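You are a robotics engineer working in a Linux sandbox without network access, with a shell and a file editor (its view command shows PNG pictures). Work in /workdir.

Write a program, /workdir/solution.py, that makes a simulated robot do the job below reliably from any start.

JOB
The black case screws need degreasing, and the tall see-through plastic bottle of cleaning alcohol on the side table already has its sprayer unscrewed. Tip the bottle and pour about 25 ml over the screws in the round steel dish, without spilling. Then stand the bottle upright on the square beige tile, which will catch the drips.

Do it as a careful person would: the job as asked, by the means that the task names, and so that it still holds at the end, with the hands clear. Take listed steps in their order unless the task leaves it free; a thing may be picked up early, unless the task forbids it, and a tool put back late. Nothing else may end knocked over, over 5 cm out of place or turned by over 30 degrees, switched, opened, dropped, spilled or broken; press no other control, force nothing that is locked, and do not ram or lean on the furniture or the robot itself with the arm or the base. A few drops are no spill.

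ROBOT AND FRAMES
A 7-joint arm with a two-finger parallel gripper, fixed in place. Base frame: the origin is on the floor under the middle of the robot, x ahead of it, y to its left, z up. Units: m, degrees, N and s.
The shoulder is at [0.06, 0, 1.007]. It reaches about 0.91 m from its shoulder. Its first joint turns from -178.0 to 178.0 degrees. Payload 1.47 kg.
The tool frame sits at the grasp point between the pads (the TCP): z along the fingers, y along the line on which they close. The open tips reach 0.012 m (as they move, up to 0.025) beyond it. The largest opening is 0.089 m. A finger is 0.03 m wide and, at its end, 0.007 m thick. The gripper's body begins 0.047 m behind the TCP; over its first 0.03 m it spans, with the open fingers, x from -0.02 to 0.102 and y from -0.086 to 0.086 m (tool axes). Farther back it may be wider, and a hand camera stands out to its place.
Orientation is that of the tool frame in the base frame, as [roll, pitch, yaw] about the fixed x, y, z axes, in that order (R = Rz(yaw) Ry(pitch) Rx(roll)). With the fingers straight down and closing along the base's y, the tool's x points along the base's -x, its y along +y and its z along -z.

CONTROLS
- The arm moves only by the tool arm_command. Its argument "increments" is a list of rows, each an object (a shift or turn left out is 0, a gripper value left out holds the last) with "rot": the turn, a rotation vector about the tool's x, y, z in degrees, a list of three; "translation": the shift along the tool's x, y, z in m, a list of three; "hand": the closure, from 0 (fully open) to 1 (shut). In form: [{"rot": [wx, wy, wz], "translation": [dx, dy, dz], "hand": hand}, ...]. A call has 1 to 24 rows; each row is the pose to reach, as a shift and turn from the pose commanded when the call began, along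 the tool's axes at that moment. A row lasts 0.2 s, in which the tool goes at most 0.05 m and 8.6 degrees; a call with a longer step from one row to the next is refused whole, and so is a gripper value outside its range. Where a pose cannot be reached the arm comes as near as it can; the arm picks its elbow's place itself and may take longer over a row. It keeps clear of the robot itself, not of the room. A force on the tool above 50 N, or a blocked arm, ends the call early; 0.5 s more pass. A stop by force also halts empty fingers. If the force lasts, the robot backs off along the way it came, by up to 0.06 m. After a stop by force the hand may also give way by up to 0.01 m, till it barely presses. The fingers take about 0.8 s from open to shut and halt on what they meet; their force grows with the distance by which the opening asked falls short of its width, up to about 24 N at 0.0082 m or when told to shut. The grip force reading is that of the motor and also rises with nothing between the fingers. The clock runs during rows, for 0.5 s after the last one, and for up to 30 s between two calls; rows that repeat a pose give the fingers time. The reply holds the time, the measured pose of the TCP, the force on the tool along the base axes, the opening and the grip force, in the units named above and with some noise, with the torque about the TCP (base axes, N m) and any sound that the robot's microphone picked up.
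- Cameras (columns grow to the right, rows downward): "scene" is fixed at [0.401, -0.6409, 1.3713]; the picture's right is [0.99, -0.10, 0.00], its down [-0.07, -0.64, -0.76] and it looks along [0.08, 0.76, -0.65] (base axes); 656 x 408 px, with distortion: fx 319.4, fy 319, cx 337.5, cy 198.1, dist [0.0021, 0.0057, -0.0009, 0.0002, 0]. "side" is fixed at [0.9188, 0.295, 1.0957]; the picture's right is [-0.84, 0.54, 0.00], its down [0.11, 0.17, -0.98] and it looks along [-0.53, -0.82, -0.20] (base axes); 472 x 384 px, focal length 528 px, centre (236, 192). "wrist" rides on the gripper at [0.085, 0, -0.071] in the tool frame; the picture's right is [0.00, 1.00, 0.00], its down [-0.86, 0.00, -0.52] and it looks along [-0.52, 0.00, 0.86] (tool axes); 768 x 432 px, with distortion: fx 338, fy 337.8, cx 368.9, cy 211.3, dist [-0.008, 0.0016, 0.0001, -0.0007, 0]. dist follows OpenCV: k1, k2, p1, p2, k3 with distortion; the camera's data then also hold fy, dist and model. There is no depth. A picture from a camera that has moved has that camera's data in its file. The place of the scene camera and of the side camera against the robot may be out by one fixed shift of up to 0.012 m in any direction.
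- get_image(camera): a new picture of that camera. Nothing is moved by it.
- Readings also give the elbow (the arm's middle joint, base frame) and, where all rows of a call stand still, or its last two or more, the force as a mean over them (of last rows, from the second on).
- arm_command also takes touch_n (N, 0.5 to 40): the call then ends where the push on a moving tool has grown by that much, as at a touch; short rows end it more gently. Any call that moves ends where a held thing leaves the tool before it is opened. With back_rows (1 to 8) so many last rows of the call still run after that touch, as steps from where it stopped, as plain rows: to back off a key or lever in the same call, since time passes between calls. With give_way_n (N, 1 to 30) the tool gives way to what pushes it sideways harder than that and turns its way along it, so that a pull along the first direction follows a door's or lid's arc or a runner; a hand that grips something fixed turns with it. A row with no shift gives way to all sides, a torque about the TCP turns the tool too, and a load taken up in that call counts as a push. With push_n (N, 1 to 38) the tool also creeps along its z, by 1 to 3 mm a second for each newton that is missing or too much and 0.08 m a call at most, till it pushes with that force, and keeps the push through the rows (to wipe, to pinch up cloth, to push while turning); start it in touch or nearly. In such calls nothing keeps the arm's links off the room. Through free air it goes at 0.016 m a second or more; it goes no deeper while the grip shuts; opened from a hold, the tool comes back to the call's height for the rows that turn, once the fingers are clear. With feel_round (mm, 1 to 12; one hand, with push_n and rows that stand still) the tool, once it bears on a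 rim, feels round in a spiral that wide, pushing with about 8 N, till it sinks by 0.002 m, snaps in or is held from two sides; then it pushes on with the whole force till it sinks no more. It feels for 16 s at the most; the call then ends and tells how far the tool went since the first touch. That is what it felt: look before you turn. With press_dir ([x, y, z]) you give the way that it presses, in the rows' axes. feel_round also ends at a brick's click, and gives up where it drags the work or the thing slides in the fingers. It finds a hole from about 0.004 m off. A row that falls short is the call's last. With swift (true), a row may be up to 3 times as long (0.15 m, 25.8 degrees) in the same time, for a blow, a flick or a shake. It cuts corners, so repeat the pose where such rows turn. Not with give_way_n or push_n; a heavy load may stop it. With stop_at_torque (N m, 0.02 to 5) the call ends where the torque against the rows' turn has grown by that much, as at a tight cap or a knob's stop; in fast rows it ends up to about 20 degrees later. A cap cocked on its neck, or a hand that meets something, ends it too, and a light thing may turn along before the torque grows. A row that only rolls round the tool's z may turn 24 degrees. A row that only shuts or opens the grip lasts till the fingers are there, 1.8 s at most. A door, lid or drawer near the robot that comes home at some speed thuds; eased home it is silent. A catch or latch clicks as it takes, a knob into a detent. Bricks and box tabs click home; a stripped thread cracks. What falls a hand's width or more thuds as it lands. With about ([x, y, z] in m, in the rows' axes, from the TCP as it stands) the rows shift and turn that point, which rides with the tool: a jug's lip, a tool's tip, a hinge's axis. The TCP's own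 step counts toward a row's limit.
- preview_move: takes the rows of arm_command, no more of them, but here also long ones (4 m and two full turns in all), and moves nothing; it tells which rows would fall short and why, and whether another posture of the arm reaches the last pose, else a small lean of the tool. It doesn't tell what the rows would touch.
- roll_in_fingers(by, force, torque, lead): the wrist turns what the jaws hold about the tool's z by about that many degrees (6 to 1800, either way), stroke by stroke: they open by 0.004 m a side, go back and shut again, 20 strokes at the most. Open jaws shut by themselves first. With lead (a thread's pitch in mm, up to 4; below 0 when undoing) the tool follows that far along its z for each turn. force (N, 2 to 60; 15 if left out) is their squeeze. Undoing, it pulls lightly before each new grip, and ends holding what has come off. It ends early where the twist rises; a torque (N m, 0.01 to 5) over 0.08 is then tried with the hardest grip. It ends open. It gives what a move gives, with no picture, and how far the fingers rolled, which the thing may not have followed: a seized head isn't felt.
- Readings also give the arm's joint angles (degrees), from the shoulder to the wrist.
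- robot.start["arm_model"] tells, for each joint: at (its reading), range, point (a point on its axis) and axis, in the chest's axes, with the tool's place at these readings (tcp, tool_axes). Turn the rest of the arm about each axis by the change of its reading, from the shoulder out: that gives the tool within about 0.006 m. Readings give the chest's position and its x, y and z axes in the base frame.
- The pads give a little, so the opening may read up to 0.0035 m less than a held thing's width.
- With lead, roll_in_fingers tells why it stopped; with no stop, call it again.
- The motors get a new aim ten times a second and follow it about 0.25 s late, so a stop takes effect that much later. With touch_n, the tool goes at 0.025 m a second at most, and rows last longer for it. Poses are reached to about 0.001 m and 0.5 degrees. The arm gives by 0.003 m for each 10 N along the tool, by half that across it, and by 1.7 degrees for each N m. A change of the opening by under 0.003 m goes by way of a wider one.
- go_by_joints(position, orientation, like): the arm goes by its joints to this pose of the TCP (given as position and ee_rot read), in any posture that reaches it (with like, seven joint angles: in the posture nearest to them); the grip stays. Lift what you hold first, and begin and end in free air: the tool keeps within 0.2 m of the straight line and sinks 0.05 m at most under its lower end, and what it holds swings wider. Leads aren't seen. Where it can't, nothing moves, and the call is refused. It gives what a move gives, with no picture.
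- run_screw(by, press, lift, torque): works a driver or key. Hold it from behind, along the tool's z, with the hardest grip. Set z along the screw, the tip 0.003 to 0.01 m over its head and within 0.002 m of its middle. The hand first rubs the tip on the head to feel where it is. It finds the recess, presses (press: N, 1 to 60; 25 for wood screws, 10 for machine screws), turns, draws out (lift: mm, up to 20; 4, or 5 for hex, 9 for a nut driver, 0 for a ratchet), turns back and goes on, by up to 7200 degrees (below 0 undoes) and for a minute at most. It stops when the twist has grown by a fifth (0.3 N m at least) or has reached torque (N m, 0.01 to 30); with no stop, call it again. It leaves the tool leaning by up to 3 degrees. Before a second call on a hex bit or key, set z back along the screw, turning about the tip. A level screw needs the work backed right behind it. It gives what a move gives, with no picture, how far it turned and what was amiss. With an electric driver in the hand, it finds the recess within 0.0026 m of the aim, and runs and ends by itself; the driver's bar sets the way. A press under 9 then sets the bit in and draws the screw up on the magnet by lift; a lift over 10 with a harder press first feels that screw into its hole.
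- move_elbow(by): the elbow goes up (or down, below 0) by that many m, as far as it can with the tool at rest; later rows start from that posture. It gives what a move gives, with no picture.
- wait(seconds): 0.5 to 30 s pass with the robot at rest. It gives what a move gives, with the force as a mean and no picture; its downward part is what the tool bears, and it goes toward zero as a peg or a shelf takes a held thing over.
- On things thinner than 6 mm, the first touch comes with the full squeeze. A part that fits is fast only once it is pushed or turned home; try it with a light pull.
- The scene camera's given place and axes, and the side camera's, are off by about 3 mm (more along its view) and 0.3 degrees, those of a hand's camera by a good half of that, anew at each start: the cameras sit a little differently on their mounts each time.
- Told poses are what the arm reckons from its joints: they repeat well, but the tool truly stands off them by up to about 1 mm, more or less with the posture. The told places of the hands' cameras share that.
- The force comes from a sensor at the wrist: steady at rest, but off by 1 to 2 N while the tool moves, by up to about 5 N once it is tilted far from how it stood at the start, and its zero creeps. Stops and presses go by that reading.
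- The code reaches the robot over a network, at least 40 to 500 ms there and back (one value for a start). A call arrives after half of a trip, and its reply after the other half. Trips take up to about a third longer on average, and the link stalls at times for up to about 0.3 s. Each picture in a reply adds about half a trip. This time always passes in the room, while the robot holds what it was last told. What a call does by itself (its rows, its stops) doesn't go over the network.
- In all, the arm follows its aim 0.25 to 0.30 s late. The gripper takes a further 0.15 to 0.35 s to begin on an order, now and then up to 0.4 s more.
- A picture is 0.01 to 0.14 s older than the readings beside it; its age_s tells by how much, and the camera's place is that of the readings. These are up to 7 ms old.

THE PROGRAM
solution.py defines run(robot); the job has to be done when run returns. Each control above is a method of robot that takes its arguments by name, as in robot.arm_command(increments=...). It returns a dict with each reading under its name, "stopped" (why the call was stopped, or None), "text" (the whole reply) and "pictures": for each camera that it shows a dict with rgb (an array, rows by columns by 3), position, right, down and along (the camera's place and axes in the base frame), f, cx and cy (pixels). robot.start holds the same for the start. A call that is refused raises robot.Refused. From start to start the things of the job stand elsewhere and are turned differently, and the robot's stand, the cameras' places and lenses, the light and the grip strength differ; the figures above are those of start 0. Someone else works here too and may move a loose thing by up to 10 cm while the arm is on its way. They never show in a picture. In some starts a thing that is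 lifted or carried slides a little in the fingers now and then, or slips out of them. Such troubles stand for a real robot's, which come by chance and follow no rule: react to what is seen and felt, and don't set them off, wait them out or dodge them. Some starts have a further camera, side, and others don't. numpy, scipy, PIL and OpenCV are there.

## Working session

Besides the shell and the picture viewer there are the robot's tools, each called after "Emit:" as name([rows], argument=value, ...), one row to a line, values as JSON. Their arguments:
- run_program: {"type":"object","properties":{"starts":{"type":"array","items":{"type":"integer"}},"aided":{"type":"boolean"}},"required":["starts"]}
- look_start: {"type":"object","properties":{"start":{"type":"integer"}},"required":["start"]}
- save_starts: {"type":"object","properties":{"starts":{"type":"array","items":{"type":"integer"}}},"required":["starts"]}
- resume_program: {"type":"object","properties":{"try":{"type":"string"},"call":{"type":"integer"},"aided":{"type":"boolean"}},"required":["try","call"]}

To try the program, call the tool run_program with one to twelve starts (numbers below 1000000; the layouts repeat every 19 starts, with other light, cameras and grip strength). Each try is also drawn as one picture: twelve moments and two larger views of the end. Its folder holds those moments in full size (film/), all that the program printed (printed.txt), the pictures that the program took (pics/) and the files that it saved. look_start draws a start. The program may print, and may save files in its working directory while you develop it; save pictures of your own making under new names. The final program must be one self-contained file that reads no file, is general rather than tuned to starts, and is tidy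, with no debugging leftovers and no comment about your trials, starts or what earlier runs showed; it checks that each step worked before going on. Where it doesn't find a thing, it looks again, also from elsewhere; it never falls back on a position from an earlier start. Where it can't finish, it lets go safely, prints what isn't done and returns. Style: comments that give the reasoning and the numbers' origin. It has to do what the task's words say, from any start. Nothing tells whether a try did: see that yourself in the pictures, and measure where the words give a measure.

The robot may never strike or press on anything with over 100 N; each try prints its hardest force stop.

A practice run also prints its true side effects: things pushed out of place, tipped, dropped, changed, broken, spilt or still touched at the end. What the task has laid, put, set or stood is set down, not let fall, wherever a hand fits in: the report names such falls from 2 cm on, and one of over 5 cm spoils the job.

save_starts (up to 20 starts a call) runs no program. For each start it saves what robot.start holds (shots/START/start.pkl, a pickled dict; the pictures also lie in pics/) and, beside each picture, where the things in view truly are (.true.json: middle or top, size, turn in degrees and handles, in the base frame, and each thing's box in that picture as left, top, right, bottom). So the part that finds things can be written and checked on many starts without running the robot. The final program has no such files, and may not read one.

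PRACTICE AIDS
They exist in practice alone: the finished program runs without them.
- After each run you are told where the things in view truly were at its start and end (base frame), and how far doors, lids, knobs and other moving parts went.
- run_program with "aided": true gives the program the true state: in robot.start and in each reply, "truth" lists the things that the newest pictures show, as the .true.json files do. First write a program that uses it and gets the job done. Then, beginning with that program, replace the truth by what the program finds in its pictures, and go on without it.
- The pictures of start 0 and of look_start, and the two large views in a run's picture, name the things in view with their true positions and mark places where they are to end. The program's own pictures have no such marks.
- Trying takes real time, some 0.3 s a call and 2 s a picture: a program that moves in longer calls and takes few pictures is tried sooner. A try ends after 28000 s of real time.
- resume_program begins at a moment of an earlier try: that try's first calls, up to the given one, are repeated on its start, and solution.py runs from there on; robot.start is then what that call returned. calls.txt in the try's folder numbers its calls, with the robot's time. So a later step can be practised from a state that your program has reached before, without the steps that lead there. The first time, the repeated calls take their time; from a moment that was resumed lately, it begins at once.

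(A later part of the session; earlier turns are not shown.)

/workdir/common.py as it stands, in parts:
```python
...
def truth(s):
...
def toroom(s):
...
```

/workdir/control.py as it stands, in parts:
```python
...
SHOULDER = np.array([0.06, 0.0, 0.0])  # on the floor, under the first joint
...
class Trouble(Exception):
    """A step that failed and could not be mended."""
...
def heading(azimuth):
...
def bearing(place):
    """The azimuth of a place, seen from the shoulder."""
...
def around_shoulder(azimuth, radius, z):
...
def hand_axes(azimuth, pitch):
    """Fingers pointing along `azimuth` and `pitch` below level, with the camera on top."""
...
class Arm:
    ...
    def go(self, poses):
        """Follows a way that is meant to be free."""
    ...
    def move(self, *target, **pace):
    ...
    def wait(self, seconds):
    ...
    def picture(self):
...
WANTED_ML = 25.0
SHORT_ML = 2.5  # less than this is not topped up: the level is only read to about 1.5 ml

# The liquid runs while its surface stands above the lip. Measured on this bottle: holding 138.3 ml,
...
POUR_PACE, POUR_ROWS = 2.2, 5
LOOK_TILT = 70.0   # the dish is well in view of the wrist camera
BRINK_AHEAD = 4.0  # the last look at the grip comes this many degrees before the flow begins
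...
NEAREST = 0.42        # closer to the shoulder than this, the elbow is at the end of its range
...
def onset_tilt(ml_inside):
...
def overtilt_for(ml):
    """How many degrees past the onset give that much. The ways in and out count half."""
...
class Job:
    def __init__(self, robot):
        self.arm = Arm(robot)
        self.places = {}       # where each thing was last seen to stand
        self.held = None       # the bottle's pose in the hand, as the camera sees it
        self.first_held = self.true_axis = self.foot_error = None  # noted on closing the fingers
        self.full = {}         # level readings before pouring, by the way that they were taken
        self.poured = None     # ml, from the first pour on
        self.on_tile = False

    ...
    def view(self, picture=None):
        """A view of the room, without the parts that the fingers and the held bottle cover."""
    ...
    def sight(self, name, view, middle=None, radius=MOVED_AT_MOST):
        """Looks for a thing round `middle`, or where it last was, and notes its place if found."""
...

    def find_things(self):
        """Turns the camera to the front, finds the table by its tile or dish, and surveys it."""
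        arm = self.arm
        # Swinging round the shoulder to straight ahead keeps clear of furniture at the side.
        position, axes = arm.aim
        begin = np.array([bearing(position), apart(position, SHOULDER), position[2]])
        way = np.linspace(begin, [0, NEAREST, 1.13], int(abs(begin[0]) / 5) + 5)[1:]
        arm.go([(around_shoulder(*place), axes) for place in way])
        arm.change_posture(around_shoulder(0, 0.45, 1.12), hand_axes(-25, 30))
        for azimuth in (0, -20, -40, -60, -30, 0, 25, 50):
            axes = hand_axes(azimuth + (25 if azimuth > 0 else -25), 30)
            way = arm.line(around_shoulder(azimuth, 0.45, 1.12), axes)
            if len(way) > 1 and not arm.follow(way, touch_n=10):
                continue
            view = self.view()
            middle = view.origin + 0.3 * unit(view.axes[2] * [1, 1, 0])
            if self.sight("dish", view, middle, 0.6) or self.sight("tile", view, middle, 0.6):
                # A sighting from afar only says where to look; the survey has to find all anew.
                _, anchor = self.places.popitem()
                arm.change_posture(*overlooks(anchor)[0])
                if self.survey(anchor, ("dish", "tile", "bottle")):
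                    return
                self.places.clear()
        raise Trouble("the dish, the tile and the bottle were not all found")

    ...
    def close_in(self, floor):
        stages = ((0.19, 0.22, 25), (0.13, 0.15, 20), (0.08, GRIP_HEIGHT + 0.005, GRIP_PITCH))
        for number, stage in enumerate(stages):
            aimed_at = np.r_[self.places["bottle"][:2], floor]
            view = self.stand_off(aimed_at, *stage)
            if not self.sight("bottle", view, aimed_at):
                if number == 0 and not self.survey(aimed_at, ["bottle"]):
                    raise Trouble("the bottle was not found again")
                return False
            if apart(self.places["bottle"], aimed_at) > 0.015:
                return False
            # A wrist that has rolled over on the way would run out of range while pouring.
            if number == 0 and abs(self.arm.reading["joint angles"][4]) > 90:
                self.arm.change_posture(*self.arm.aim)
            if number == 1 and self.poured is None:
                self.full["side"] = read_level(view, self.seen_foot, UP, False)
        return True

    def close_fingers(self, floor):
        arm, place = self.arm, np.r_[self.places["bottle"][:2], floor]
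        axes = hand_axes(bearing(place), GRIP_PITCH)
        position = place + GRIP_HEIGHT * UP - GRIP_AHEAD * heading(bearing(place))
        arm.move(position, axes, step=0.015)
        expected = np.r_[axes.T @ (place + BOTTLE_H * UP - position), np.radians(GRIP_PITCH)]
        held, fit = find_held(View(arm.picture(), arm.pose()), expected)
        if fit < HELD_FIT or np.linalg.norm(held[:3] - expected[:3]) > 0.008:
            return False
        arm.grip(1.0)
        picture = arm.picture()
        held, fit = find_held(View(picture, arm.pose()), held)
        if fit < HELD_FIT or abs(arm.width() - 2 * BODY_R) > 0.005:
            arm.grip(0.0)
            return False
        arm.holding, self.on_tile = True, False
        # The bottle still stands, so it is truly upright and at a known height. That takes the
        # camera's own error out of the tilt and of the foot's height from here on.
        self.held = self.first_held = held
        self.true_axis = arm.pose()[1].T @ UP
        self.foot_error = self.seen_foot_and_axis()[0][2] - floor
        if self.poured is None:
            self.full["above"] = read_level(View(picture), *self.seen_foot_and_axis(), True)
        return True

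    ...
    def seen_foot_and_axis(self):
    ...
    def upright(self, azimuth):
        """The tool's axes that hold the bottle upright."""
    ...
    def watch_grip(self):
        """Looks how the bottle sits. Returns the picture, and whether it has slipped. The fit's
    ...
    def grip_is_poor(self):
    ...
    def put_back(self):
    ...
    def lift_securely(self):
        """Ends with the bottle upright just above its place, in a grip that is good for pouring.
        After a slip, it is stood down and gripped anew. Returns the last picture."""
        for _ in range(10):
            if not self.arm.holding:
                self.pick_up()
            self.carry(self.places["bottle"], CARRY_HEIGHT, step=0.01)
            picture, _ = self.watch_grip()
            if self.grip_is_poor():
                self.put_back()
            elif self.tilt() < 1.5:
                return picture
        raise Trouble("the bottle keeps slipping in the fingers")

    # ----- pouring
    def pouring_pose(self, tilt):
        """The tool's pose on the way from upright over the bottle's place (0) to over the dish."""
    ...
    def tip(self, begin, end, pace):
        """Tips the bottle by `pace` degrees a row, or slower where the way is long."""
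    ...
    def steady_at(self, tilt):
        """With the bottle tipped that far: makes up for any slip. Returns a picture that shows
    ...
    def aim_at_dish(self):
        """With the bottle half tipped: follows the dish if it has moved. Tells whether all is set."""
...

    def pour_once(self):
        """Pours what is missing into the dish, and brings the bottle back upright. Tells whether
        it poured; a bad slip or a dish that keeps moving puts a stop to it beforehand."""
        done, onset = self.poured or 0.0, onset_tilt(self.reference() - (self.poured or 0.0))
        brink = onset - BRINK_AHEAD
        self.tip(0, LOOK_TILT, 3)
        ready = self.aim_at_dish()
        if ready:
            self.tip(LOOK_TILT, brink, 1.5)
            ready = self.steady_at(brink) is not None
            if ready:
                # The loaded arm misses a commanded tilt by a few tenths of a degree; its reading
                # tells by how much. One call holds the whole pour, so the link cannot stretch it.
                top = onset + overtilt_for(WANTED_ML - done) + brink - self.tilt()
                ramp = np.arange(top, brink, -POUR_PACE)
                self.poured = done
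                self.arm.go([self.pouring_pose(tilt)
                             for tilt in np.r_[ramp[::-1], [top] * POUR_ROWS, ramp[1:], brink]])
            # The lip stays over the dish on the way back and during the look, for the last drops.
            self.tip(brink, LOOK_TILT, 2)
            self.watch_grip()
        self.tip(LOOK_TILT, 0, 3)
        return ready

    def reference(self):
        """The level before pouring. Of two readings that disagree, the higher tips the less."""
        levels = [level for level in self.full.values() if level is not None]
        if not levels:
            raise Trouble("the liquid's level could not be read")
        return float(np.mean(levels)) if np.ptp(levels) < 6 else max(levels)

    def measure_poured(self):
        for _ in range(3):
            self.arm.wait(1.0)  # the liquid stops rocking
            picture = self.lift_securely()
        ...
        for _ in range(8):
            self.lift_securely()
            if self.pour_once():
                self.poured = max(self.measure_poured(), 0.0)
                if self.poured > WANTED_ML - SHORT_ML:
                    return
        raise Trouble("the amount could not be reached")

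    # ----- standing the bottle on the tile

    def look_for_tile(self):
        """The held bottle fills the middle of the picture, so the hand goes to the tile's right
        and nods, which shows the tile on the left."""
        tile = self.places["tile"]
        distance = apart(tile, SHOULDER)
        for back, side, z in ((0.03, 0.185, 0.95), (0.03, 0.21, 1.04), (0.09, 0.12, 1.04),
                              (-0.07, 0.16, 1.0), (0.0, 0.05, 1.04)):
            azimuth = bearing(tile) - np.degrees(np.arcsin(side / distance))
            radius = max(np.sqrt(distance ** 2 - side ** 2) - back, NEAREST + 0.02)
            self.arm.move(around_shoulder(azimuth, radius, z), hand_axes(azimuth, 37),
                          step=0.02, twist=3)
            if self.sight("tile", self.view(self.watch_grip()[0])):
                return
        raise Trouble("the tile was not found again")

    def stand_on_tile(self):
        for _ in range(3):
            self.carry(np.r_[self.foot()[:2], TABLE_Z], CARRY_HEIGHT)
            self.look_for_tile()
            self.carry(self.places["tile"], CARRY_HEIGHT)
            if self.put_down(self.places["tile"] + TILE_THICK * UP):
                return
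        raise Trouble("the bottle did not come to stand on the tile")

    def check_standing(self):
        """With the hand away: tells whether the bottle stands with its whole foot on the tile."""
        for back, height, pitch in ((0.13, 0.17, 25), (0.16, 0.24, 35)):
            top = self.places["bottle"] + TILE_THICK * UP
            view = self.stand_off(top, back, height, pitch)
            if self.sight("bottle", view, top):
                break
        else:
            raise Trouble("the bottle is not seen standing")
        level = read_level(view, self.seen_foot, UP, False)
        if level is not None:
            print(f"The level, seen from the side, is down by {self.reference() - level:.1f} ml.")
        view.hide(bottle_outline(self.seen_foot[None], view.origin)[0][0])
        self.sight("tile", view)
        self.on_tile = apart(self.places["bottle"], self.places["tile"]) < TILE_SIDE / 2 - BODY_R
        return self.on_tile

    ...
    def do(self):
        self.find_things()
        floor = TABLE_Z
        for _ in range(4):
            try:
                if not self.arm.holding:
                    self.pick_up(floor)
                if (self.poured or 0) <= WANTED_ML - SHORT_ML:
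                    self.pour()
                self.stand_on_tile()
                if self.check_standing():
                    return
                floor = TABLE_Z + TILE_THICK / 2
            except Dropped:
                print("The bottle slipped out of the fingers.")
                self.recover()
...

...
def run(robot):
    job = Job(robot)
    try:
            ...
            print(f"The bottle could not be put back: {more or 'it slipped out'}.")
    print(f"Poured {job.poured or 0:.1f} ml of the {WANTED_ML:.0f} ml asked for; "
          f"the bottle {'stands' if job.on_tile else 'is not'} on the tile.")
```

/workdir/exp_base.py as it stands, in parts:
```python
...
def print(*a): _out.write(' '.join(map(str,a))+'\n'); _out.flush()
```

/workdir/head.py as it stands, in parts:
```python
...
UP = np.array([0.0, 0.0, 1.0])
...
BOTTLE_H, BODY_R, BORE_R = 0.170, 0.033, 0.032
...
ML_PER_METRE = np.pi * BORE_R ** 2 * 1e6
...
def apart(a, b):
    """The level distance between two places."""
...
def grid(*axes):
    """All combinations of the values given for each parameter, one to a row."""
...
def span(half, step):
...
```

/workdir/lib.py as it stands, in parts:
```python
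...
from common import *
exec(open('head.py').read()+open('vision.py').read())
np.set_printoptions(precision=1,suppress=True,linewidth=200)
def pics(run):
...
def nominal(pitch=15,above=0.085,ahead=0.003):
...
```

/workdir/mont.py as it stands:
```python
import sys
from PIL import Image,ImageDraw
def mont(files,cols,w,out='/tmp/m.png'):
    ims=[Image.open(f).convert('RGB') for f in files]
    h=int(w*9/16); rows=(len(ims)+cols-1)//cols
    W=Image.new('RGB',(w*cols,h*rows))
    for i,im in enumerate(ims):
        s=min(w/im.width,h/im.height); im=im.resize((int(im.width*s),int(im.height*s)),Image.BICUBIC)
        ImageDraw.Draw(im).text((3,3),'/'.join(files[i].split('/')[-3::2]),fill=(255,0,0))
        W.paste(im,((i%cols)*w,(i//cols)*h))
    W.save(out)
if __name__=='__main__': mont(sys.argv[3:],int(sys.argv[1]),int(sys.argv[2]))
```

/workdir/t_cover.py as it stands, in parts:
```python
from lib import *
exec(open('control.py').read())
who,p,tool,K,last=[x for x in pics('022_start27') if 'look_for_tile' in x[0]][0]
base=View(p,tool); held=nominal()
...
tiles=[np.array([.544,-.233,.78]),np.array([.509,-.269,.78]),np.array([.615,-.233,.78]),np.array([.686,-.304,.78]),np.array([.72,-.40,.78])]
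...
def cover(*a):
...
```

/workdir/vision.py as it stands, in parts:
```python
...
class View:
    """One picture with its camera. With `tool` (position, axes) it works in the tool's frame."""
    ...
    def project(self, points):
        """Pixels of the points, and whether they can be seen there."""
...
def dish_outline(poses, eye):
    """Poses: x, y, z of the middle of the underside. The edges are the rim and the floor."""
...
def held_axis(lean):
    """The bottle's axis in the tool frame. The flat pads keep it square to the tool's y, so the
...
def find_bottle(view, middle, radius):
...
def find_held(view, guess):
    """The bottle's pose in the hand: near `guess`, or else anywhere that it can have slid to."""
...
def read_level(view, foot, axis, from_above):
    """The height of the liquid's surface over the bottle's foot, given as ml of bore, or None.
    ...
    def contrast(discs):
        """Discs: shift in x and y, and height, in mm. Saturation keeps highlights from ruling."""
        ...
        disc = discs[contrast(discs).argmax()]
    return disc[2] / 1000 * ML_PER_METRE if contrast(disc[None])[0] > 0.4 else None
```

```bash
cd /workdir && cat common.py | head -60; cat > t_cover3.py <<'E'
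from t_cover import *
tiles.append(np.array([.27,-.75,.78]))
C={tuple(a):cover(*a) for a in grid([0,.1,.2],[.14,.18,.22,.26,.3,.34],[1.0,1.05,1.1,1.15],[45],[0,15,30])}
for ms in (.3,.34):
    c=np.zeros_like(next(iter(C.values()))); print(ms)
    for i in range(4):
        a=max((a for a in C if a[1]<=ms),key=lambda a:(C[a]|c).sum()); c|=C[a]; print([float(x) for x in a],C[a].mean().round(2),c.mean().round(3),c.reshape(6,-1).mean(1).round(2).tolist())
E
python3 t_cover3.py
```

```text
import pickle,json,glob,numpy as np,cv2
def start(s): return pickle.load(open(f'shots/{s}/start.pkl','rb'))
def truth(s):
    th={}
    for f in glob.glob(f'shots/{s}/pics/*.true.json'):
        for t in json.load(open(f))['things']: th[t['name']]=t
    return th
def ray(p,u,v):
    K=np.array([[p['f'],0,p['cx']],[0,p.get('fy',p['f']),p['cy']],[0,0,1.]])
    x,y=cv2.undistortPoints(np.array([[[u,v]]],float),K,np.array(p.get('dist',np.zeros(5)),float))[0,0]
    return x*np.array(p['right'])+y*np.array(p['down'])+np.array(p['along'])
def onz(p,u,v,z):
    d=ray(p,u,v); o=np.array(p['position']); return o+d*(z-o[2])/d[2]
def toroom(s):
    t=truth(s); b=np.array(t['spray bottle']['centre'][:2]); a=np.radians(90-t['spray bottle']['yaw'])
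    R=np.array([[np.cos(a),-np.sin(a)],[np.sin(a),np.cos(a)]])
    return lambda p: R@(np.array(p[:2])-b)
def proj(p,X):
    X=np.asarray(X,float)-p['position']; z=X@p['along']; x=X@p['right']/z; y=X@p['down']/z
    k1,k2,p1,p2,k3=p.get('dist',np.zeros(5)); r=x*x+y*y; g=1+r*(k1+r*(k2+r*k3))
    return np.stack([p['cx']+p['f']*(x*g+2*p1*x*y+p2*(r+2*x*x)),p['cy']+p.get('fy',p['f'])*(y*g+p1*(r+2*y*y)+2*p2*x*y)],-1)
def circ(c,r,z,n=60):
    a=np.linspace(0,2*np.pi,n,endpoint=False); return np.c_[c[0]+r*np.cos(a),c[1]+r*np.sin(a),np.full(n,z)]
def zoom(p,box,s,curves,gain=None):
    l,t,r,b=box; im=p['rgb'][t:b,l:r].astype(np.float32)
    if gain: im=np.clip((im-np.median(im))*gain+140,0,255)
    im=cv2.resize(im.astype(np.uint8),None,fx=s,fy=s,interpolation=cv2.INTER_CUBIC)
    for X,col in curves:
        for u,v in proj(p,X): cv2.circle(im,(int(round((u-l+.5)*s-.5)),int(round((v-t+.5)*s-.5))),1,col,-1)
    return im
def show(ims,out='/tmp/m.png'):
    h=max(i.shape[0] for i in ims); cv2.imwrite(out,np.hstack([np.pad(i,((0,h-i.shape[0]),(0,0),(0,0))) for i in ims])[...,::-1])
def looks(run):
    L=pickle.load(open(f'runs/{run}/log.pkl','rb')); return [(tag,r) for tag,r in L if r.get('pictures')]
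0.3
[0.1, 0.3, 1.05, 45.0, 15.0] 0.73 0.725 [0.67, 0.64, 0.76, 0.77, 0.78, 0.73]
[0.2, 0.3, 1.0, 45.0, 0.0] 0.49 0.9 [0.76, 0.71, 0.96, 0.99, 1.0, 0.98]
[0.1, 0.3, 1.05, 45.0, 30.0] 0.6 0.959 [0.91, 0.89, 0.97, 0.99, 1.0, 0.98]
[0.0, 0.3, 1.0, 45.0, 15.0] 0.48 0.975 [0.95, 0.94, 0.97, 0.99, 1.0, 1.0]
0.34
[0.1, 0.34, 1.1, 45.0, 15.0] 0.81 0.807 [0.78, 0.74, 0.85, 0.84, 0.84, 0.8]
[0.1, 0.34, 1.0, 45.0, 15.0] 0.5 0.945 [0.86, 0.82, 0.99, 1.0, 1.0, 0.99]
[0.0, 0.34, 1.15, 45.0, 30.0] 0.67 0.999 [1.0, 1.0, 1.0, 1.0, 1.0, 0.99]
[0.0, 0.34, 1.0, 45.0, 15.0] 0.33 1.0 [1.0, 1.0, 1.0, 1.0, 1.0, 1.0]
```

```bash
cd /workdir && grep -nE "level|measure_poured.*PIC" runs/024_start44/notes.txt | cut -c1-150; python3 - <<'E'
from lib import *
from mont import mont
f=[p['file'] for who,p,*_ in pics('024_start44') if 'measure_poured>lift_securely>watch_grip' in who]
print(f)
mont(f[:6],3,640)
E
```

```text
23:   ## level 137.8 0.0s
33:   ## level 137.1 0.2s
52:   ## level 137.8 0.0s
62:   ## level 137.5 0.2s
92:57 pour>measure_poured>lift_securely>watch_grip PIC [('spray ', [0.573, -0.459, 0.921], 0), ('screw ', [0.474, -0.402, 0.793], 0), ('cerami', [0.58
94:   ## level None 0.1s
95:58 pour>measure_poured>put_back>put_down>watch_grip PIC [('spray ', [0.573, -0.459, 0.921], 0), ('screw ', [0.474, -0.402, 0.793], 0), ('cerami', [
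99:61 pour>measure_poured>put_back>put_down>watch_grip PIC [('spray ', [0.573, -0.46, 0.865], 0), ('screw ', [0.474, -0.402, 0.793], 0), ('cerami', [0
106:67 pour>measure_poured>lift_securely>pick_up>close_in>stand_off>view PIC [('spray ', [0.573, -0.459, 0.865], 0), ('screw ', [0.474, -0.402, 0.793]
109:69 pour>measure_poured>lift_securely>pick_up>close_in>stand_off>view PIC [('spray ', [0.573, -0.459, 0.865], 0), ('screw ', [0.474, -0.402, 0.793]
112:71 pour>measure_poured>lift_securely>pick_up>close_in>stand_off>view PIC [('spray ', [0.573, -0.459, 0.865], 0), ('screw ', [0.474, -0.402, 0.793]
115:73 pour>measure_poured>lift_securely>pick_up>close_fingers PIC [('spray ', [0.573, -0.459, 0.865], 0), ('screw ', [0.474, -0.402, 0.793], 0), ('ce
118:75 pour>measure_poured>lift_securely>pick_up>close_fingers PIC [('spray ', [0.572, -0.459, 0.865], 0), ('screw ', [0.474, -0.402, 0.793], 0), ('ce
121:77 pour>measure_poured>lift_securely>watch_grip PIC [('spray ', [0.577, -0.463, 0.872], 0), ('screw ', [0.474, -0.402, 0.793], 0), ('cerami', [0.5
123:78 pour>measure_poured>lift_securely>put_back>put_down>watch_grip PIC [('spray ', [0.577, -0.463, 0.872], 0), ('screw ', [0.474, -0.402, 0.793], 0
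127:81 pour>measure_poured>lift_securely>put_back>put_down>watch_grip PIC [('spray ', [0.571, -0.459, 0.865], 0), ('screw ', [0.474, -0.402, 0.793], 0
133:86 pour>measure_poured>lift_securely>pick_up>close_in>stand_off>view PIC [('spray ', [0.571, -0.458, 0.865], 0), ('screw ', [0.474, -0.402, 0.793]
136:88 pour>measure_poured>lift_securely>pick_up>close_in>stand_off>view PIC [('spray ', [0.571, -0.458, 0.865], 0), ('screw ', [0.474, -0.402, 0.793]
139:90 pour>measure_poured>lift_securely>pick_up>close_in>stand_off>view PIC [('spray ', [0.571, -0.458, 0.865], 0), ('screw ', [0.474, -0.402, 0.793]
142:92 pour>measure_poured>lift_securely>pick_up>close_fingers PIC [('spray ', [0.571, -0.458, 0.865], 0), ('screw ', [0.474, -0.402, 0.793], 0), ('ce
145:94 pour>measure_poured>lift_securely>pick_up>close_fingers PIC [('spray ', [0.571, -0.458, 0.865], 0), ('screw ', [0.474, -0.402, 0.793], 0), ('ce
148:96 pour>measure_poured>lift_securely>watch_grip PIC [('spray ', [0.572, -0.457, 0.92], 0), ('screw ', [0.474, -0.402, 0.793], 0), ('cerami', [0.58
150:   ## level None 0.2s
151:97 pour>measure_poured>put_back>put_down>watch_grip PIC [('spray ', [0.572, -0.457, 0.92], 0), ('screw ', [0.474, -0.402, 0.793], 0), ('cerami', [
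155:100 pour>measure_poured>put_back>put_down>watch_grip PIC [('spray ', [0.571, -0.458, 0.865], 0), ('screw ', [0.474, -0.402, 0.793], 0), ('cerami',
162:106 pour>measure_poured>lift_securely>pick_up>close_in>stand_off>view PIC [('spray ', [0.571, -0.458, 0.865], 0), ('screw ', [0.474, -0.402, 0.793
165:108 pour>measure_poured>lift_securely>pick_up>close_in>stand_off>view PIC [('spray ', [0.571, -0.458, 0.865], 0), ('screw ', [0.474, -0.402, 0.793
168:110 pour>measure_poured>lift_securely>pick_up>close_in>stand_off>view PIC [('spray ', [0.571, -0.458, 0.865], 0), ('screw ', [0.474, -0.402, 0.793
171:112 pour>measure_poured>lift_securely>pick_up>close_fingers PIC [('spray ', [0.571, -0.458, 0.865], 0), ('screw ', [0.474, -0.402, 0.793], 0), ('c
174:114 pour>measure_poured>lift_securely>pick_up>close_fingers PIC [('spray ', [0.571, -0.459, 0.865], 0), ('screw ', [0.474, -0.402, 0.793], 0), ('c
177:116 pour>measure_poured>lift_securely>watch_grip PIC [('spray ', [0.571, -0.457, 0.92], 0), ('screw ', [0.474, -0.402, 0.793], 0), ('cerami', [0.5
179:   ## level 117.8 0.2s
203:132 pour>measure_poured>lift_securely>watch_grip PIC [('spray ', [0.571, -0.457, 0.919], 2), ('screw ', [0.474, -0.402, 0.793], 0), ('cerami', [0.
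205:133 pour>measure_poured>lift_securely>put_back>put_down>watch_grip PIC [('spray ', [0.571, -0.457, 0.919], 2), ('screw ', [0.474, -0.402, 0.793], 
209:136 pour>measure_poured>lift_securely>put_back>put_down>watch_grip PIC [('spray ', [0.571, -0.457, 0.865], 0), ('screw ', [0.474, -0.402, 0.793], 
215:141 pour>measure_poured>lift_securely>pick_up>close_in>stand_off>view PIC [('spray ', [0.571, -0.458, 0.865], 0), ('screw ', [0.474, -0.402, 0.793
218:143 pour>measure_poured>lift_securely>pick_up>close_in>stand_off>view PIC [('spray ', [0.571, -0.458, 0.865], 0), ('screw ', [0.474, -0.402, 0.793
221:145 pour>measure_poured>lift_securely>pick_up>close_in>stand_off>view PIC [('spray ', [0.571, -0.458, 0.865], 0), ('screw ', [0.474, -0.402, 0.793
224:147 pour>measure_poured>lift_securely>pick_up>close_fingers PIC [('spray ', [0.571, -0.458, 0.865], 0), ('screw ', [0.474, -0.402, 0.793], 0), ('c
227:149 pour>measure_poured>lift_securely>pick_up>close_fingers PIC [('spray ', [0.571, -0.458, 0.865], 0), ('screw ', [0.474, -0.402, 0.793], 0), ('c
230:151 pour>measure_poured>lift_securely>watch_grip PIC [('spray ', [0.571, -0.457, 0.92], 0), ('screw ', [0.474, -0.402, 0.793], 0), ('cerami', [0.5
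232:   ## level 115.5 0.2s
256:167 pour>measure_poured>lift_securely>watch_grip PIC [('spray ', [0.571, -0.457, 0.92], 0), ('screw ', [0.474, -0.402, 0.793], 0), ('cerami', [0.5
258:   ## level 113.6 0.2s
['runs/024_start44/pics/072_wrist.png', 'runs/024_start44/pics/096_wrist.png', 'runs/024_start44/pics/118_wrist.png', 'runs/024_start44/pics/141_wrist.png', 'runs/024_start44/pics/160_wrist.png', 'runs/024_start44/pics/182_wrist.png', 'runs/024_start44/pics/200_wrist.png']
```

View /tmp/m.png

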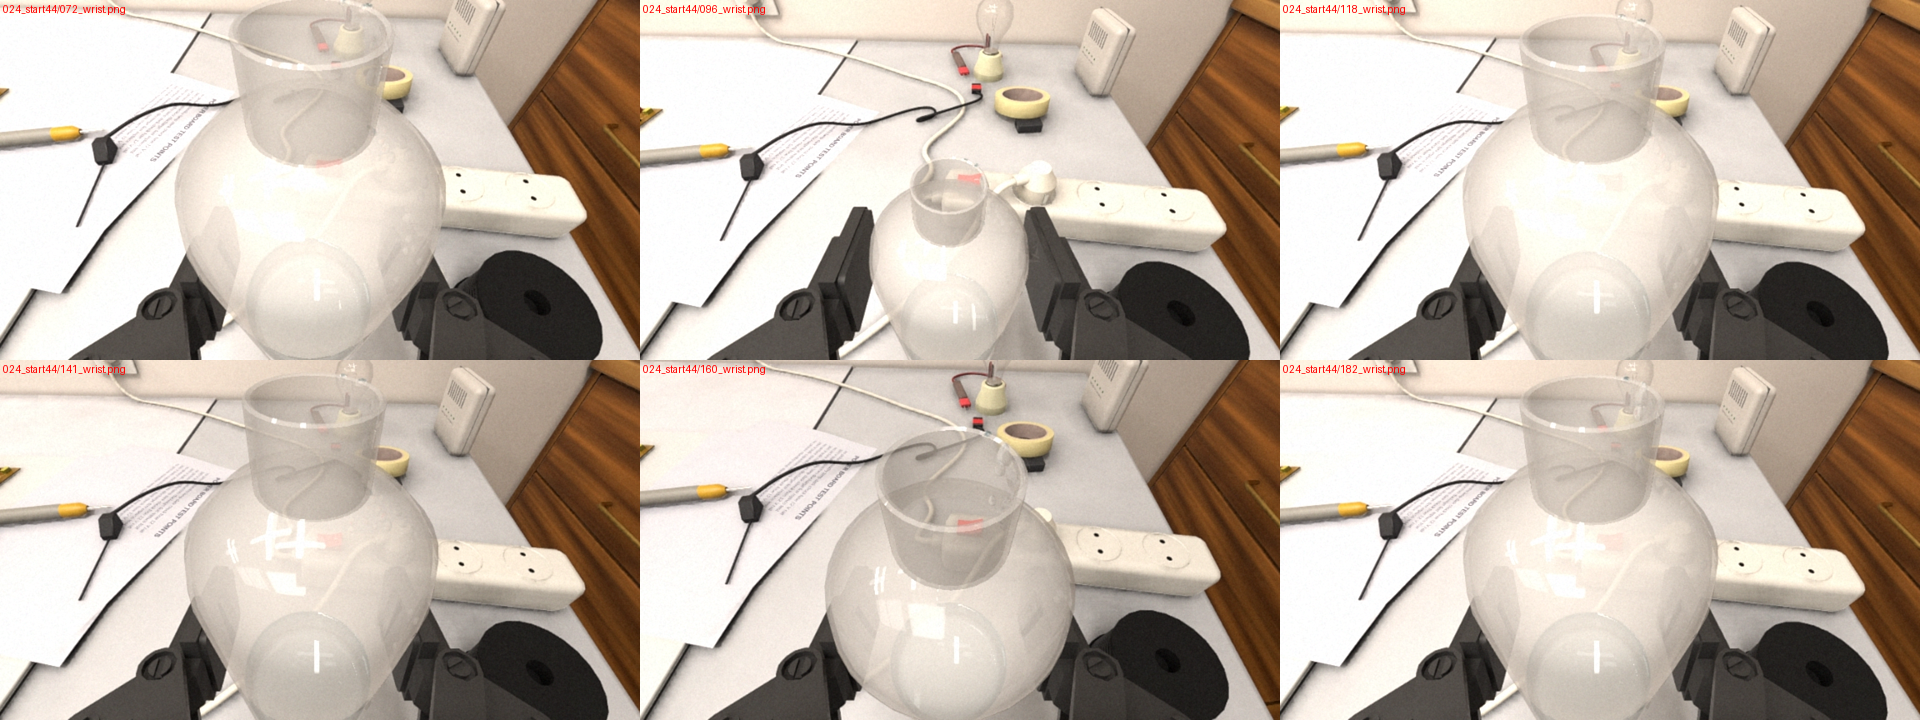

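```bash
cd /workdir && cat > t_l5.py <<'E'
from lib import *
src=open('vision.py').read().replace("return disc[2] / 1000 * ML_PER_METRE if contrast(disc[None])[0] > 0.4 else None","return round(disc[2] / 1000 * ML_PER_METRE,1), round(contrast(disc[None])[0],2)")
exec(src)
for run in sys.argv[1:]:
  n=0
  for who,p,tool,K,last in pics(run):
    b=K['spray bottle']; 
    if who.endswith('close_in>stand_off>view') or 'check_standing' in who:
        h=tool[0][2]-0.78
        if abs(h-.15)<.01 or 'check' in who:
            v=View(p); mid=np.r_[b['centre'][:2],b['centre'][2]-.085]
            pose,fit=find_bottle(v,mid,.02); print(run,p['file'][-13:-10],'side',read_level(v,pose,UP,False),'clip %.2f'%(p['rgb'][...,0]>=253).mean())
    elif 'measure_poured>lift_securely>watch_grip' in who:
        held,fit=find_held(View(p,tool),nominal()); ax=tool[1]@held_axis(held[3]); foot=tool[0]+tool[1]@held[:3]-BOTTLE_H*ax
        print(run,p['file'][-13:-10],'held',read_level(View(p),foot,ax,True),'clip %.2f'%(p['rgb'][...,0]>=253).mean())
E
python3 t_l5.py 024_start44 024_start45 024_start47
```

```text
024_start44 016 side (np.float64(138.0), np.float64(0.69)) clip 0.22
024_start44 039 side (np.float64(138.0), np.float64(0.72)) clip 0.14
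024_start44 072 held (np.float64(119.5), np.float64(0.21)) clip 0.29
024_start44 087 side (np.float64(119.7), np.float64(0.71)) clip 0.22
024_start44 096 held (np.float64(122.2), np.float64(0.26)) clip 0.30
024_start44 109 side (np.float64(120.2), np.float64(0.71)) clip 0.25
024_start44 118 held (np.float64(119.5), np.float64(0.3)) clip 0.31
024_start44 132 side (np.float64(119.5), np.float64(0.71)) clip 0.15
024_start44 141 held (np.float64(118.9), np.float64(0.54)) clip 0.16
024_start44 160 held (np.float64(116.2), np.float64(0.4)) clip 0.14
024_start44 173 side (np.float64(114.7), np.float64(0.72)) clip 0.20
024_start44 182 held (np.float64(115.0), np.float64(0.55)) clip 0.24
024_start44 200 held (np.float64(113.7), np.float64(0.42)) clip 0.23
024_start45 016 side (np.float64(137.8), np.float64(0.65)) clip 0.00
024_start45 048 held (np.float64(115.0), np.float64(0.5)) clip 0.03
024_start47 016 side (np.float64(138.8), np.float64(0.72)) clip 0.00
024_start47 051 held (np.float64(114.1), np.float64(0.42)) clip 0.00
024_start47 065 side (np.float64(112.6), np.float64(0.74)) clip 0.03
024_start47 075 held (np.float64(113.2), np.float64(0.56)) clip 0.04
024_start47 091 side (np.float64(112.9), np.float64(0.72)) clip 0.00
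```

```bash
cd /workdir && cp control.py control_v22.py && python3 - <<'E'
s=open('control.py').read()
def rep(a,b):
    global s
    assert s.count(a)==1,(s.count(a),a)
    s=s.replace(a,b)
rep("""        self.full = {}         # level readings before pouring, by the way that they were taken
        self.poured = None     # ml, from the first pour on
""","""        self.levels = []       # readings of the liquid's level since the last pour, in ml
        self.full, self.poured = None, 0.0
""")
rep("""    def find_things(self):
""","""    def note_level(self, view, foot, axis=UP, from_above=False):
        level = read_level(view, foot, axis, from_above)
        if level is not None:
            self.levels.append(level)
            if self.full is not None:
                self.poured = max(self.full - float(np.median(self.levels)), 0.0)

    def find_things(self):
""")
rep("""            if number == 1 and self.poured is None:
                self.full["side"] = read_level(view, self.seen_foot, UP, False)
""","""            if number == 1:
                self.note_level(view, self.seen_foot)
""")
rep("""        if self.poured is None:
            self.full["above"] = read_level(View(picture), *self.seen_foot_and_axis(), True)
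""","""        self.note_level(View(picture), *self.seen_foot_and_axis(), from_above=True)
""")
rep("""        \"\"\"Ends with the bottle upright just above its place, in a grip that is good for pouring.
        After a slip, it is stood down and gripped anew. Returns the last picture.\"\"\"
""","""        \"\"\"Ends with the bottle upright just above its place, in a grip that is good for pouring,
        and with its level known. After a slip, or where glare hides the level, it is stood down
        and gripped anew; on that way it is seen from the side, where the level is clearest.\"\"\"
""")
rep("""            if self.grip_is_poor():
                self.put_back()
            elif self.tilt() < 1.5:
                return picture
        raise Trouble("the bottle keeps slipping in the fingers")
""","""            if not self.grip_is_poor():
                if self.tilt() > 1.5:
                    continue
                self.note_level(View(picture), *self.seen_foot_and_axis(), from_above=True)
                if self.levels:
                    return
            self.put_back()
        raise Trouble("the bottle keeps slipping, or its level cannot be read")
""")
a=s.index("    def pour_once(self):"); b=s.index("    # ----- standing the bottle on the tile")
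s=s[:a]+'''    def pour_once(self):
        """Pours what is missing into the dish, and brings the bottle back upright. A bad slip or
        a dish that keeps moving puts a stop to it before anything flows."""
        onset = onset_tilt(self.full - self.poured)
        brink = onset - BRINK_AHEAD
        self.tip(0, LOOK_TILT, 3)
        if self.aim_at_dish():
            self.tip(LOOK_TILT, brink, 1.5)
            if self.steady_at(brink) is not None:
                # The loaded arm misses a commanded tilt by a few tenths of a degree; its reading
                # tells by how much. One call holds the whole pour, so the link cannot stretch it.
                top = onset + overtilt_for(WANTED_ML - self.poured) + brink - self.tilt()
                ramp = np.arange(top, brink, -POUR_PACE)
                self.levels = []
                self.arm.go([self.pouring_pose(tilt)
                             for tilt in np.r_[ramp[::-1], [top] * POUR_ROWS, ramp[1:], brink]])
            # The lip stays over the dish on the way back and during the look, for the last drops.
            self.tip(brink, LOOK_TILT, 2)
            self.watch_grip()
        self.tip(LOOK_TILT, 0, 3)
        self.arm.wait(1.0)  # the liquid stops rocking

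    def pour(self):
        """Pours, reads the level, and tops up until the amount is right."""
        for _ in range(10):
            self.lift_securely()
            if self.full is None:
                self.full = float(np.median(self.levels))
            if self.poured > ENOUGH_ML:
                return
            self.pour_once()
        raise Trouble("the amount could not be reached")

'''+s[b:]
rep("""SHORT_ML = 2.5  # less than this is not topped up: the level is only read to about 1.5 ml
""","""ENOUGH_ML = 22.5  # more than this is not topped up: the level is only read to about 1.5 ml
""")
rep("if (self.poured or 0) <= WANTED_ML - SHORT_ML:","if self.poured <= ENOUGH_ML:")
rep("""        level = read_level(view, self.seen_foot, UP, False)
        if level is not None:
            print(f"The level, seen from the side, is down by {self.reference() - level:.1f} ml.")
""","""        self.note_level(view, self.seen_foot)
""")
rep("{job.poured or 0:.1f}","{job.poured:.1f}")
a=s.index("    def look_for_tile(self):"); b=s.index("    def stand_on_tile(self):")
s=s[:a]+'''    def look_for_tile(self):
        """The held bottle fills the middle of the picture, so the hand goes to the tile's right
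        and nods, which shows the tile on the left. The first pose shows the place where it was;
        the others together show all that lies within 0.1 m of it."""
        tile = self.places["tile"]
        distance = apart(tile, SHOULDER)
        for back, side, z, yaw, pitch in ((0.03, 0.185, 0.95, 0, 37), (0.1, 0.3, 1.05, 15, 45),
                                          (0.2, 0.3, 1.0, 0, 45), (0.1, 0.3, 1.05, 30, 45),
                                          (0.0, 0.3, 1.0, 15, 45)):
            azimuth = bearing(tile) - np.degrees(np.arcsin(side / distance))
            radius = max(np.sqrt(distance ** 2 - side ** 2) - back, NEAREST + 0.02)
            self.arm.move(around_shoulder(azimuth, radius, z), hand_axes(azimuth + yaw, pitch),
                          step=0.02, twist=3)
            if self.sight("tile", self.view(self.watch_grip()[0])):
                return
        raise Trouble("the tile was not found again")

'''+s[b:]
open('control.py','w').write(s)
E
cat > t_cover4.py <<'E'
from t_cover import *
# dish search coverage, and room places of the tile looks
lay={}
for s in range(19):
    t=truth(s)
    if all(n in t for n in('spray bottle','screw dish','ceramic tile')): lay[s]=t
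print(sorted(lay))
class A: pass
for s,t in lay.items():
    j=Job.__new__(Job); j.held=j.first_held=nominal(); j.places={'bottle':np.r_[t['spray bottle']['centre'][:2],.78],'dish':np.r_[t['screw dish']['centre'][:2],.78]}
    pos,ax=j.pouring_pose(70); ahead=heading(bearing(pos)); c=np.zeros(len(D),bool); o=[]
    for f,l,u in ((0,0,0),(0.0, -0.03,.1), (-0.05, -0.08,.1), (0.0, 0.1,.1), (0.06, -0.05,.1)):
        p_=pos+u*UP+f*ahead+l*np.cross(UP,ahead)
        seen=base.project((dish_outline(j.places['dish']+D,None)[0]-p_)@ax)[1].mean(1)>=.9; c|=seen; o.append(round(float(c.mean()),2))
    f=toroom(s); tile=np.r_[t['ceramic tile']['centre'][:2],.78]
    R=np.array([f(pose(tile,*a)[0]) for a in ((0.1,0.3,1.05,45,15),(0.2,0.3,1.0,45,0),(0,0.3,1.0,45,15))])
    print(s,o,R.round(2).tolist(),f([0,0]).round(2).tolist())
E
python3 t_cover4.py
```

```text
[0, 1, 2, 3, 4, 5, 6, 7, 8, 9, 10, 11, 12, 13, 14, 15, 16, 17, 18]
0 [0.0, 0.23, 0.47, 0.47, 0.56] [[-0.14, 0.27], [-0.14, 0.3], [-0.16, 0.17]] [-0.13, 0.78]
1 [0.0, 0.23, 0.46, 0.46, 0.55] [[-0.14, 0.27], [-0.14, 0.3], [-0.16, 0.17]] [-0.13, 0.78]
2 [0.0, 0.21, 0.44, 0.44, 0.54] [[-0.14, 0.26], [-0.14, 0.26], [-0.15, 0.2]] [-0.08, 0.73]
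3 [0.0, 0.22, 0.46, 0.46, 0.55] [[-0.13, 0.27], [-0.13, 0.27], [-0.14, 0.23]] [-0.03, 0.73]
4 [0.0, 0.21, 0.44, 0.44, 0.54] [[-0.15, 0.27], [-0.13, 0.37], [-0.16, 0.17]] [-0.13, 0.88]
5 [0.0, 0.23, 0.47, 0.47, 0.56] [[-0.15, 0.26], [-0.14, 0.35], [-0.16, 0.16]] [-0.13, 0.83]
6 [0.0, 0.22, 0.46, 0.46, 0.55] [[-0.14, 0.26], [-0.14, 0.26], [-0.15, 0.2]] [-0.08, 0.73]
7 [0.0, 0.23, 0.46, 0.47, 0.55] [[-0.14, 0.23], [-0.14, 0.23], [-0.14, 0.23]] [-0.03, 0.68]
8 [0.0, 0.22, 0.44, 0.44, 0.54] [[-0.13, 0.28], [-0.12, 0.36], [-0.15, 0.19]] [-0.08, 0.83]
9 [0.0, 0.23, 0.47, 0.47, 0.56] [[-0.15, 0.21], [-0.15, 0.21], [-0.15, 0.21]] [-0.08, 0.68]
10 [0.0, 0.23, 0.47, 0.47, 0.56] [[-0.15, 0.25], [-0.15, 0.25], [-0.16, 0.17]] [-0.13, 0.73]
11 [0.0, 0.22, 0.45, 0.45, 0.55] [[-0.13, 0.29], [-0.13, 0.31], [-0.15, 0.19]] [-0.08, 0.78]
12 [0.0, 0.22, 0.46, 0.46, 0.55] [[-0.14, 0.27], [-0.14, 0.3], [-0.16, 0.17]] [-0.13, 0.78]
13 [0.0, 0.21, 0.45, 0.45, 0.54] [[-0.15, 0.21], [-0.15, 0.21], [-0.15, 0.21]] [-0.08, 0.68]
14 [0.0, 0.21, 0.43, 0.43, 0.53] [[-0.13, 0.29], [-0.13, 0.31], [-0.15, 0.19]] [-0.08, 0.78]
15 [0.0, 0.23, 0.47, 0.47, 0.55] [[-0.15, 0.21], [-0.15, 0.21], [-0.15, 0.21]] [-0.08, 0.68]
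16 [0.0, 0.21, 0.46, 0.46, 0.55] [[-0.13, 0.27], [-0.13, 0.27], [-0.14, 0.23]] [-0.03, 0.73]
17 [0.0, 0.21, 0.44, 0.44, 0.54] [[-0.13, 0.28], [-0.12, 0.36], [-0.15, 0.19]] [-0.08, 0.83]
18 [0.0, 0.21, 0.44, 0.44, 0.54] [[-0.13, 0.27], [-0.13, 0.27], [-0.14, 0.23]] [-0.03, 0.73]
```

```bash
cd /workdir && python3 - <<'E'
from lib import *
from mont import mont
f=[p['file'] for who,p,*_ in pics('022_start27')][:2]
f2=[p['file'] for who,p,*_ in pics('024_start43') if 'aim_at_dish' in who]
mont(['start0/pics/000_scene.png',f[0],f[1],*f2[:3]],3,640)
E
```

```text
(no output)
```

View /tmp/m.png

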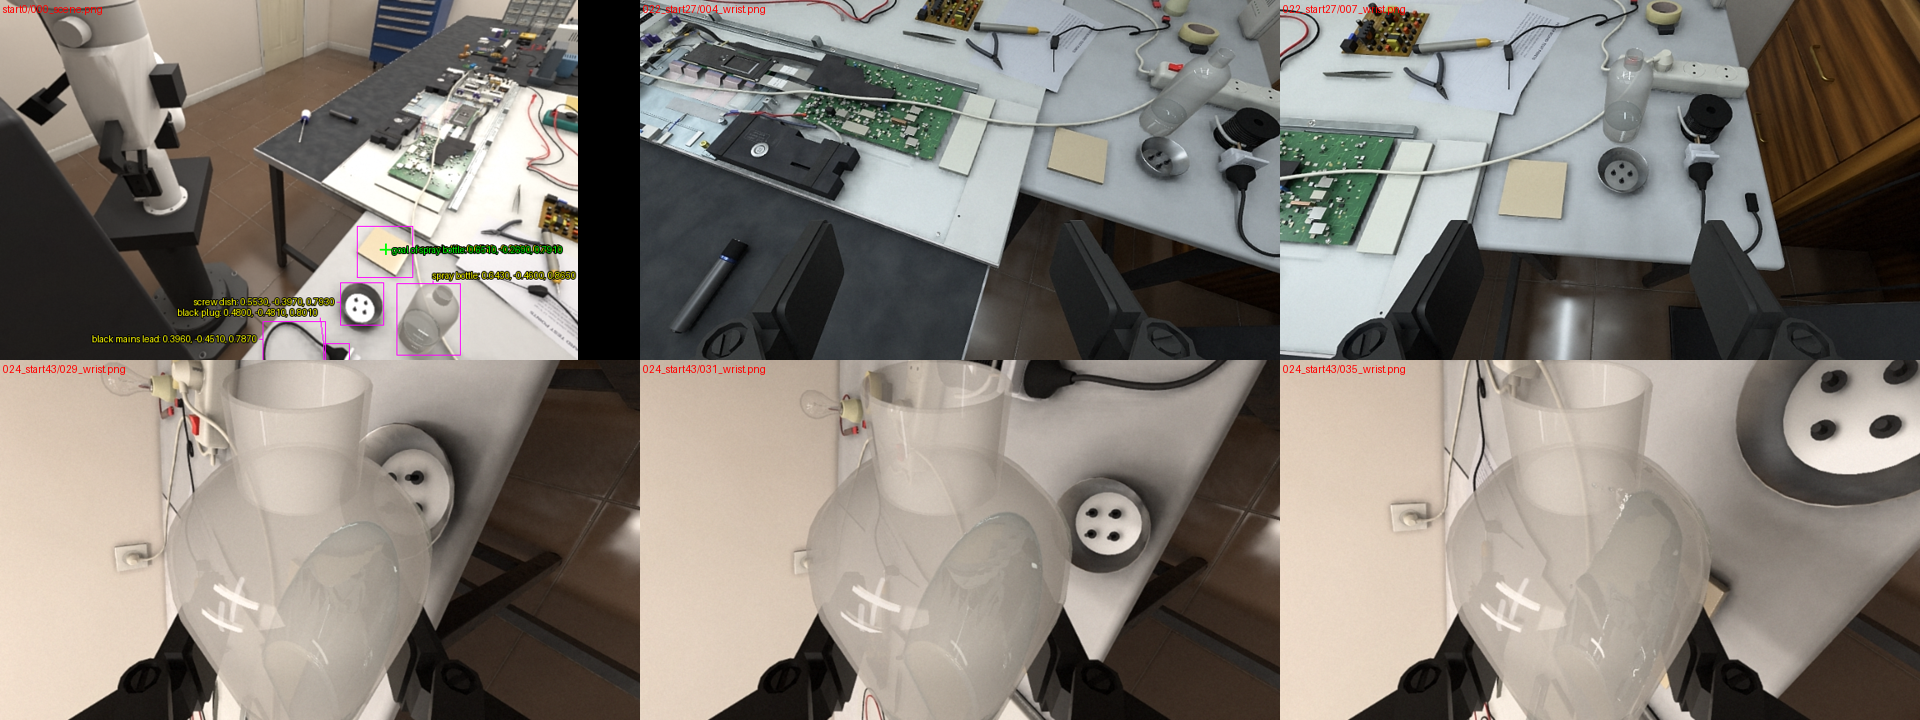

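```bash
cd /workdir && cat > t_cover5.py <<'E'
from t_cover import *
tiles.append(np.array([.27,-.75,.78]))
C={tuple(a):cover(*a) for a in grid([0,.1,.2],[-.18,-.22,-.26,-.3,-.34,-.38],[1.0,1.05,1.1,1.15],[45],[0,-15,-30])}
for ms in (.3,.34,.38):
    c=np.zeros_like(next(iter(C.values()))); print(ms)
    for i in range(4):
        a=max((a for a in C if -a[1]<=ms),key=lambda a:(C[a]|c).sum()); c|=C[a]; print([float(x) for x in a],C[a].mean().round(2),c.mean().round(3),c.reshape(6,-1).mean(1).round(2).tolist())
t=truth(0)
j=Job.__new__(Job); j.held=j.first_held=nominal(); j.places={'bottle':np.r_[t['spray bottle']['centre'][:2],.78],'dish':np.r_[t['screw dish']['centre'][:2],.78]}
pos,ax=j.pouring_pose(70); ahead=heading(bearing(pos)); O=dish_outline(j.places['dish']+D,None)[0]
print(pos,apart(pos,SHOULDER))
def cv(f,l,u): return base.project((O-(pos+u*UP+f*ahead+l*np.cross(UP,ahead)))@ax)[1].mean(1)>=.9
C={tuple(a):cv(*a) for a in grid(span(.15,.025),span(.15,.025),[.1,.15,.2,.25])}
for fmin,umax in ((-.1,.2),(-.05,.2),(0,.2),(0,.25)):
    c=np.zeros(len(D),bool); print('dish',fmin,umax)
    for i in range(4):
        a=max((a for a in C if a[0]>=fmin-1e-6 and a[2]<=umax),key=lambda a:(C[a]|c).sum()); c|=C[a]; print(np.round(a,3).tolist(),C[a].mean().round(2),c.mean().round(3))
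E
python3 t_cover5.py
```

```text
0.3
[0.0, -0.3, 1.0, 45.0, -30.0] 0.77 0.768 [0.77, 0.77, 0.77, 0.78, 0.79, 0.74]
[0.2, -0.3, 1.0, 45.0, 0.0] 0.6 0.92 [0.9, 0.87, 0.91, 0.95, 0.95, 0.94]
[0.0, -0.18, 1.0, 45.0, -30.0] 0.21 0.962 [0.94, 0.93, 0.94, 0.98, 0.98, 0.99]
[0.0, -0.3, 1.0, 45.0, -15.0] 0.61 0.972 [0.95, 0.95, 0.95, 0.99, 1.0, 1.0]
0.34
[0.0, -0.34, 1.05, 45.0, -30.0] 0.86 0.864 [0.88, 0.87, 0.85, 0.86, 0.87, 0.86]
[0.0, -0.34, 1.0, 45.0, -15.0] 0.49 0.99 [0.99, 0.95, 1.0, 1.0, 1.0, 1.0]
[0.0, -0.18, 1.0, 45.0, -30.0] 0.21 1.0 [1.0, 1.0, 1.0, 1.0, 1.0, 1.0]
[0.0, -0.18, 1.0, 45.0, 0.0] 0.19 1.0 [1.0, 1.0, 1.0, 1.0, 1.0, 1.0]
0.38
[0.0, -0.38, 1.15, 45.0, -15.0] 0.93 0.927 [0.95, 0.92, 0.92, 0.93, 0.92, 0.93]
[0.0, -0.38, 1.05, 45.0, -15.0] 0.57 0.992 [0.99, 0.96, 1.0, 1.0, 1.0, 1.0]
[0.0, -0.26, 1.0, 45.0, -30.0] 0.62 1.0 [1.0, 1.0, 1.0, 1.0, 1.0, 1.0]
[0.0, -0.18, 1.0, 45.0, 0.0] 0.19 1.0 [1.0, 1.0, 1.0, 1.0, 1.0, 1.0]
[ 0.6 -0.3  0.9] 0.6614419545925081
dish -0.1 0.2
[-0.075, -0.075, 0.2] 0.57 0.568
[0.0, -0.05, 0.2] 0.38 0.825
[-0.1, -0.15, 0.2] 0.41 0.992
[-0.1, -0.15, 0.1] 0.11 1.0
dish -0.05 0.2
[-0.05, -0.075, 0.2] 0.56 0.562
[-0.025, 0.0, 0.2] 0.36 0.7
[-0.05, -0.15, 0.2] 0.45 0.798
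[-0.05, -0.15, 0.1] 0.15 0.817
dish 0 0.2
[0.0, -0.1, 0.2] 0.45 0.454
[0.0, -0.15, 0.15] 0.25 0.517
[0.0, -0.05, 0.2] 0.38 0.531
[0.0, -0.15, 0.2] 0.39 0.541
dish 0 0.25
[0.0, -0.15, 0.25] 0.52 0.517
[0.0, -0.15, 0.1] 0.14 0.544
[0.0, -0.15, 0.15] 0.25 0.549
[0.0, -0.125, 0.25] 0.49 0.554
```

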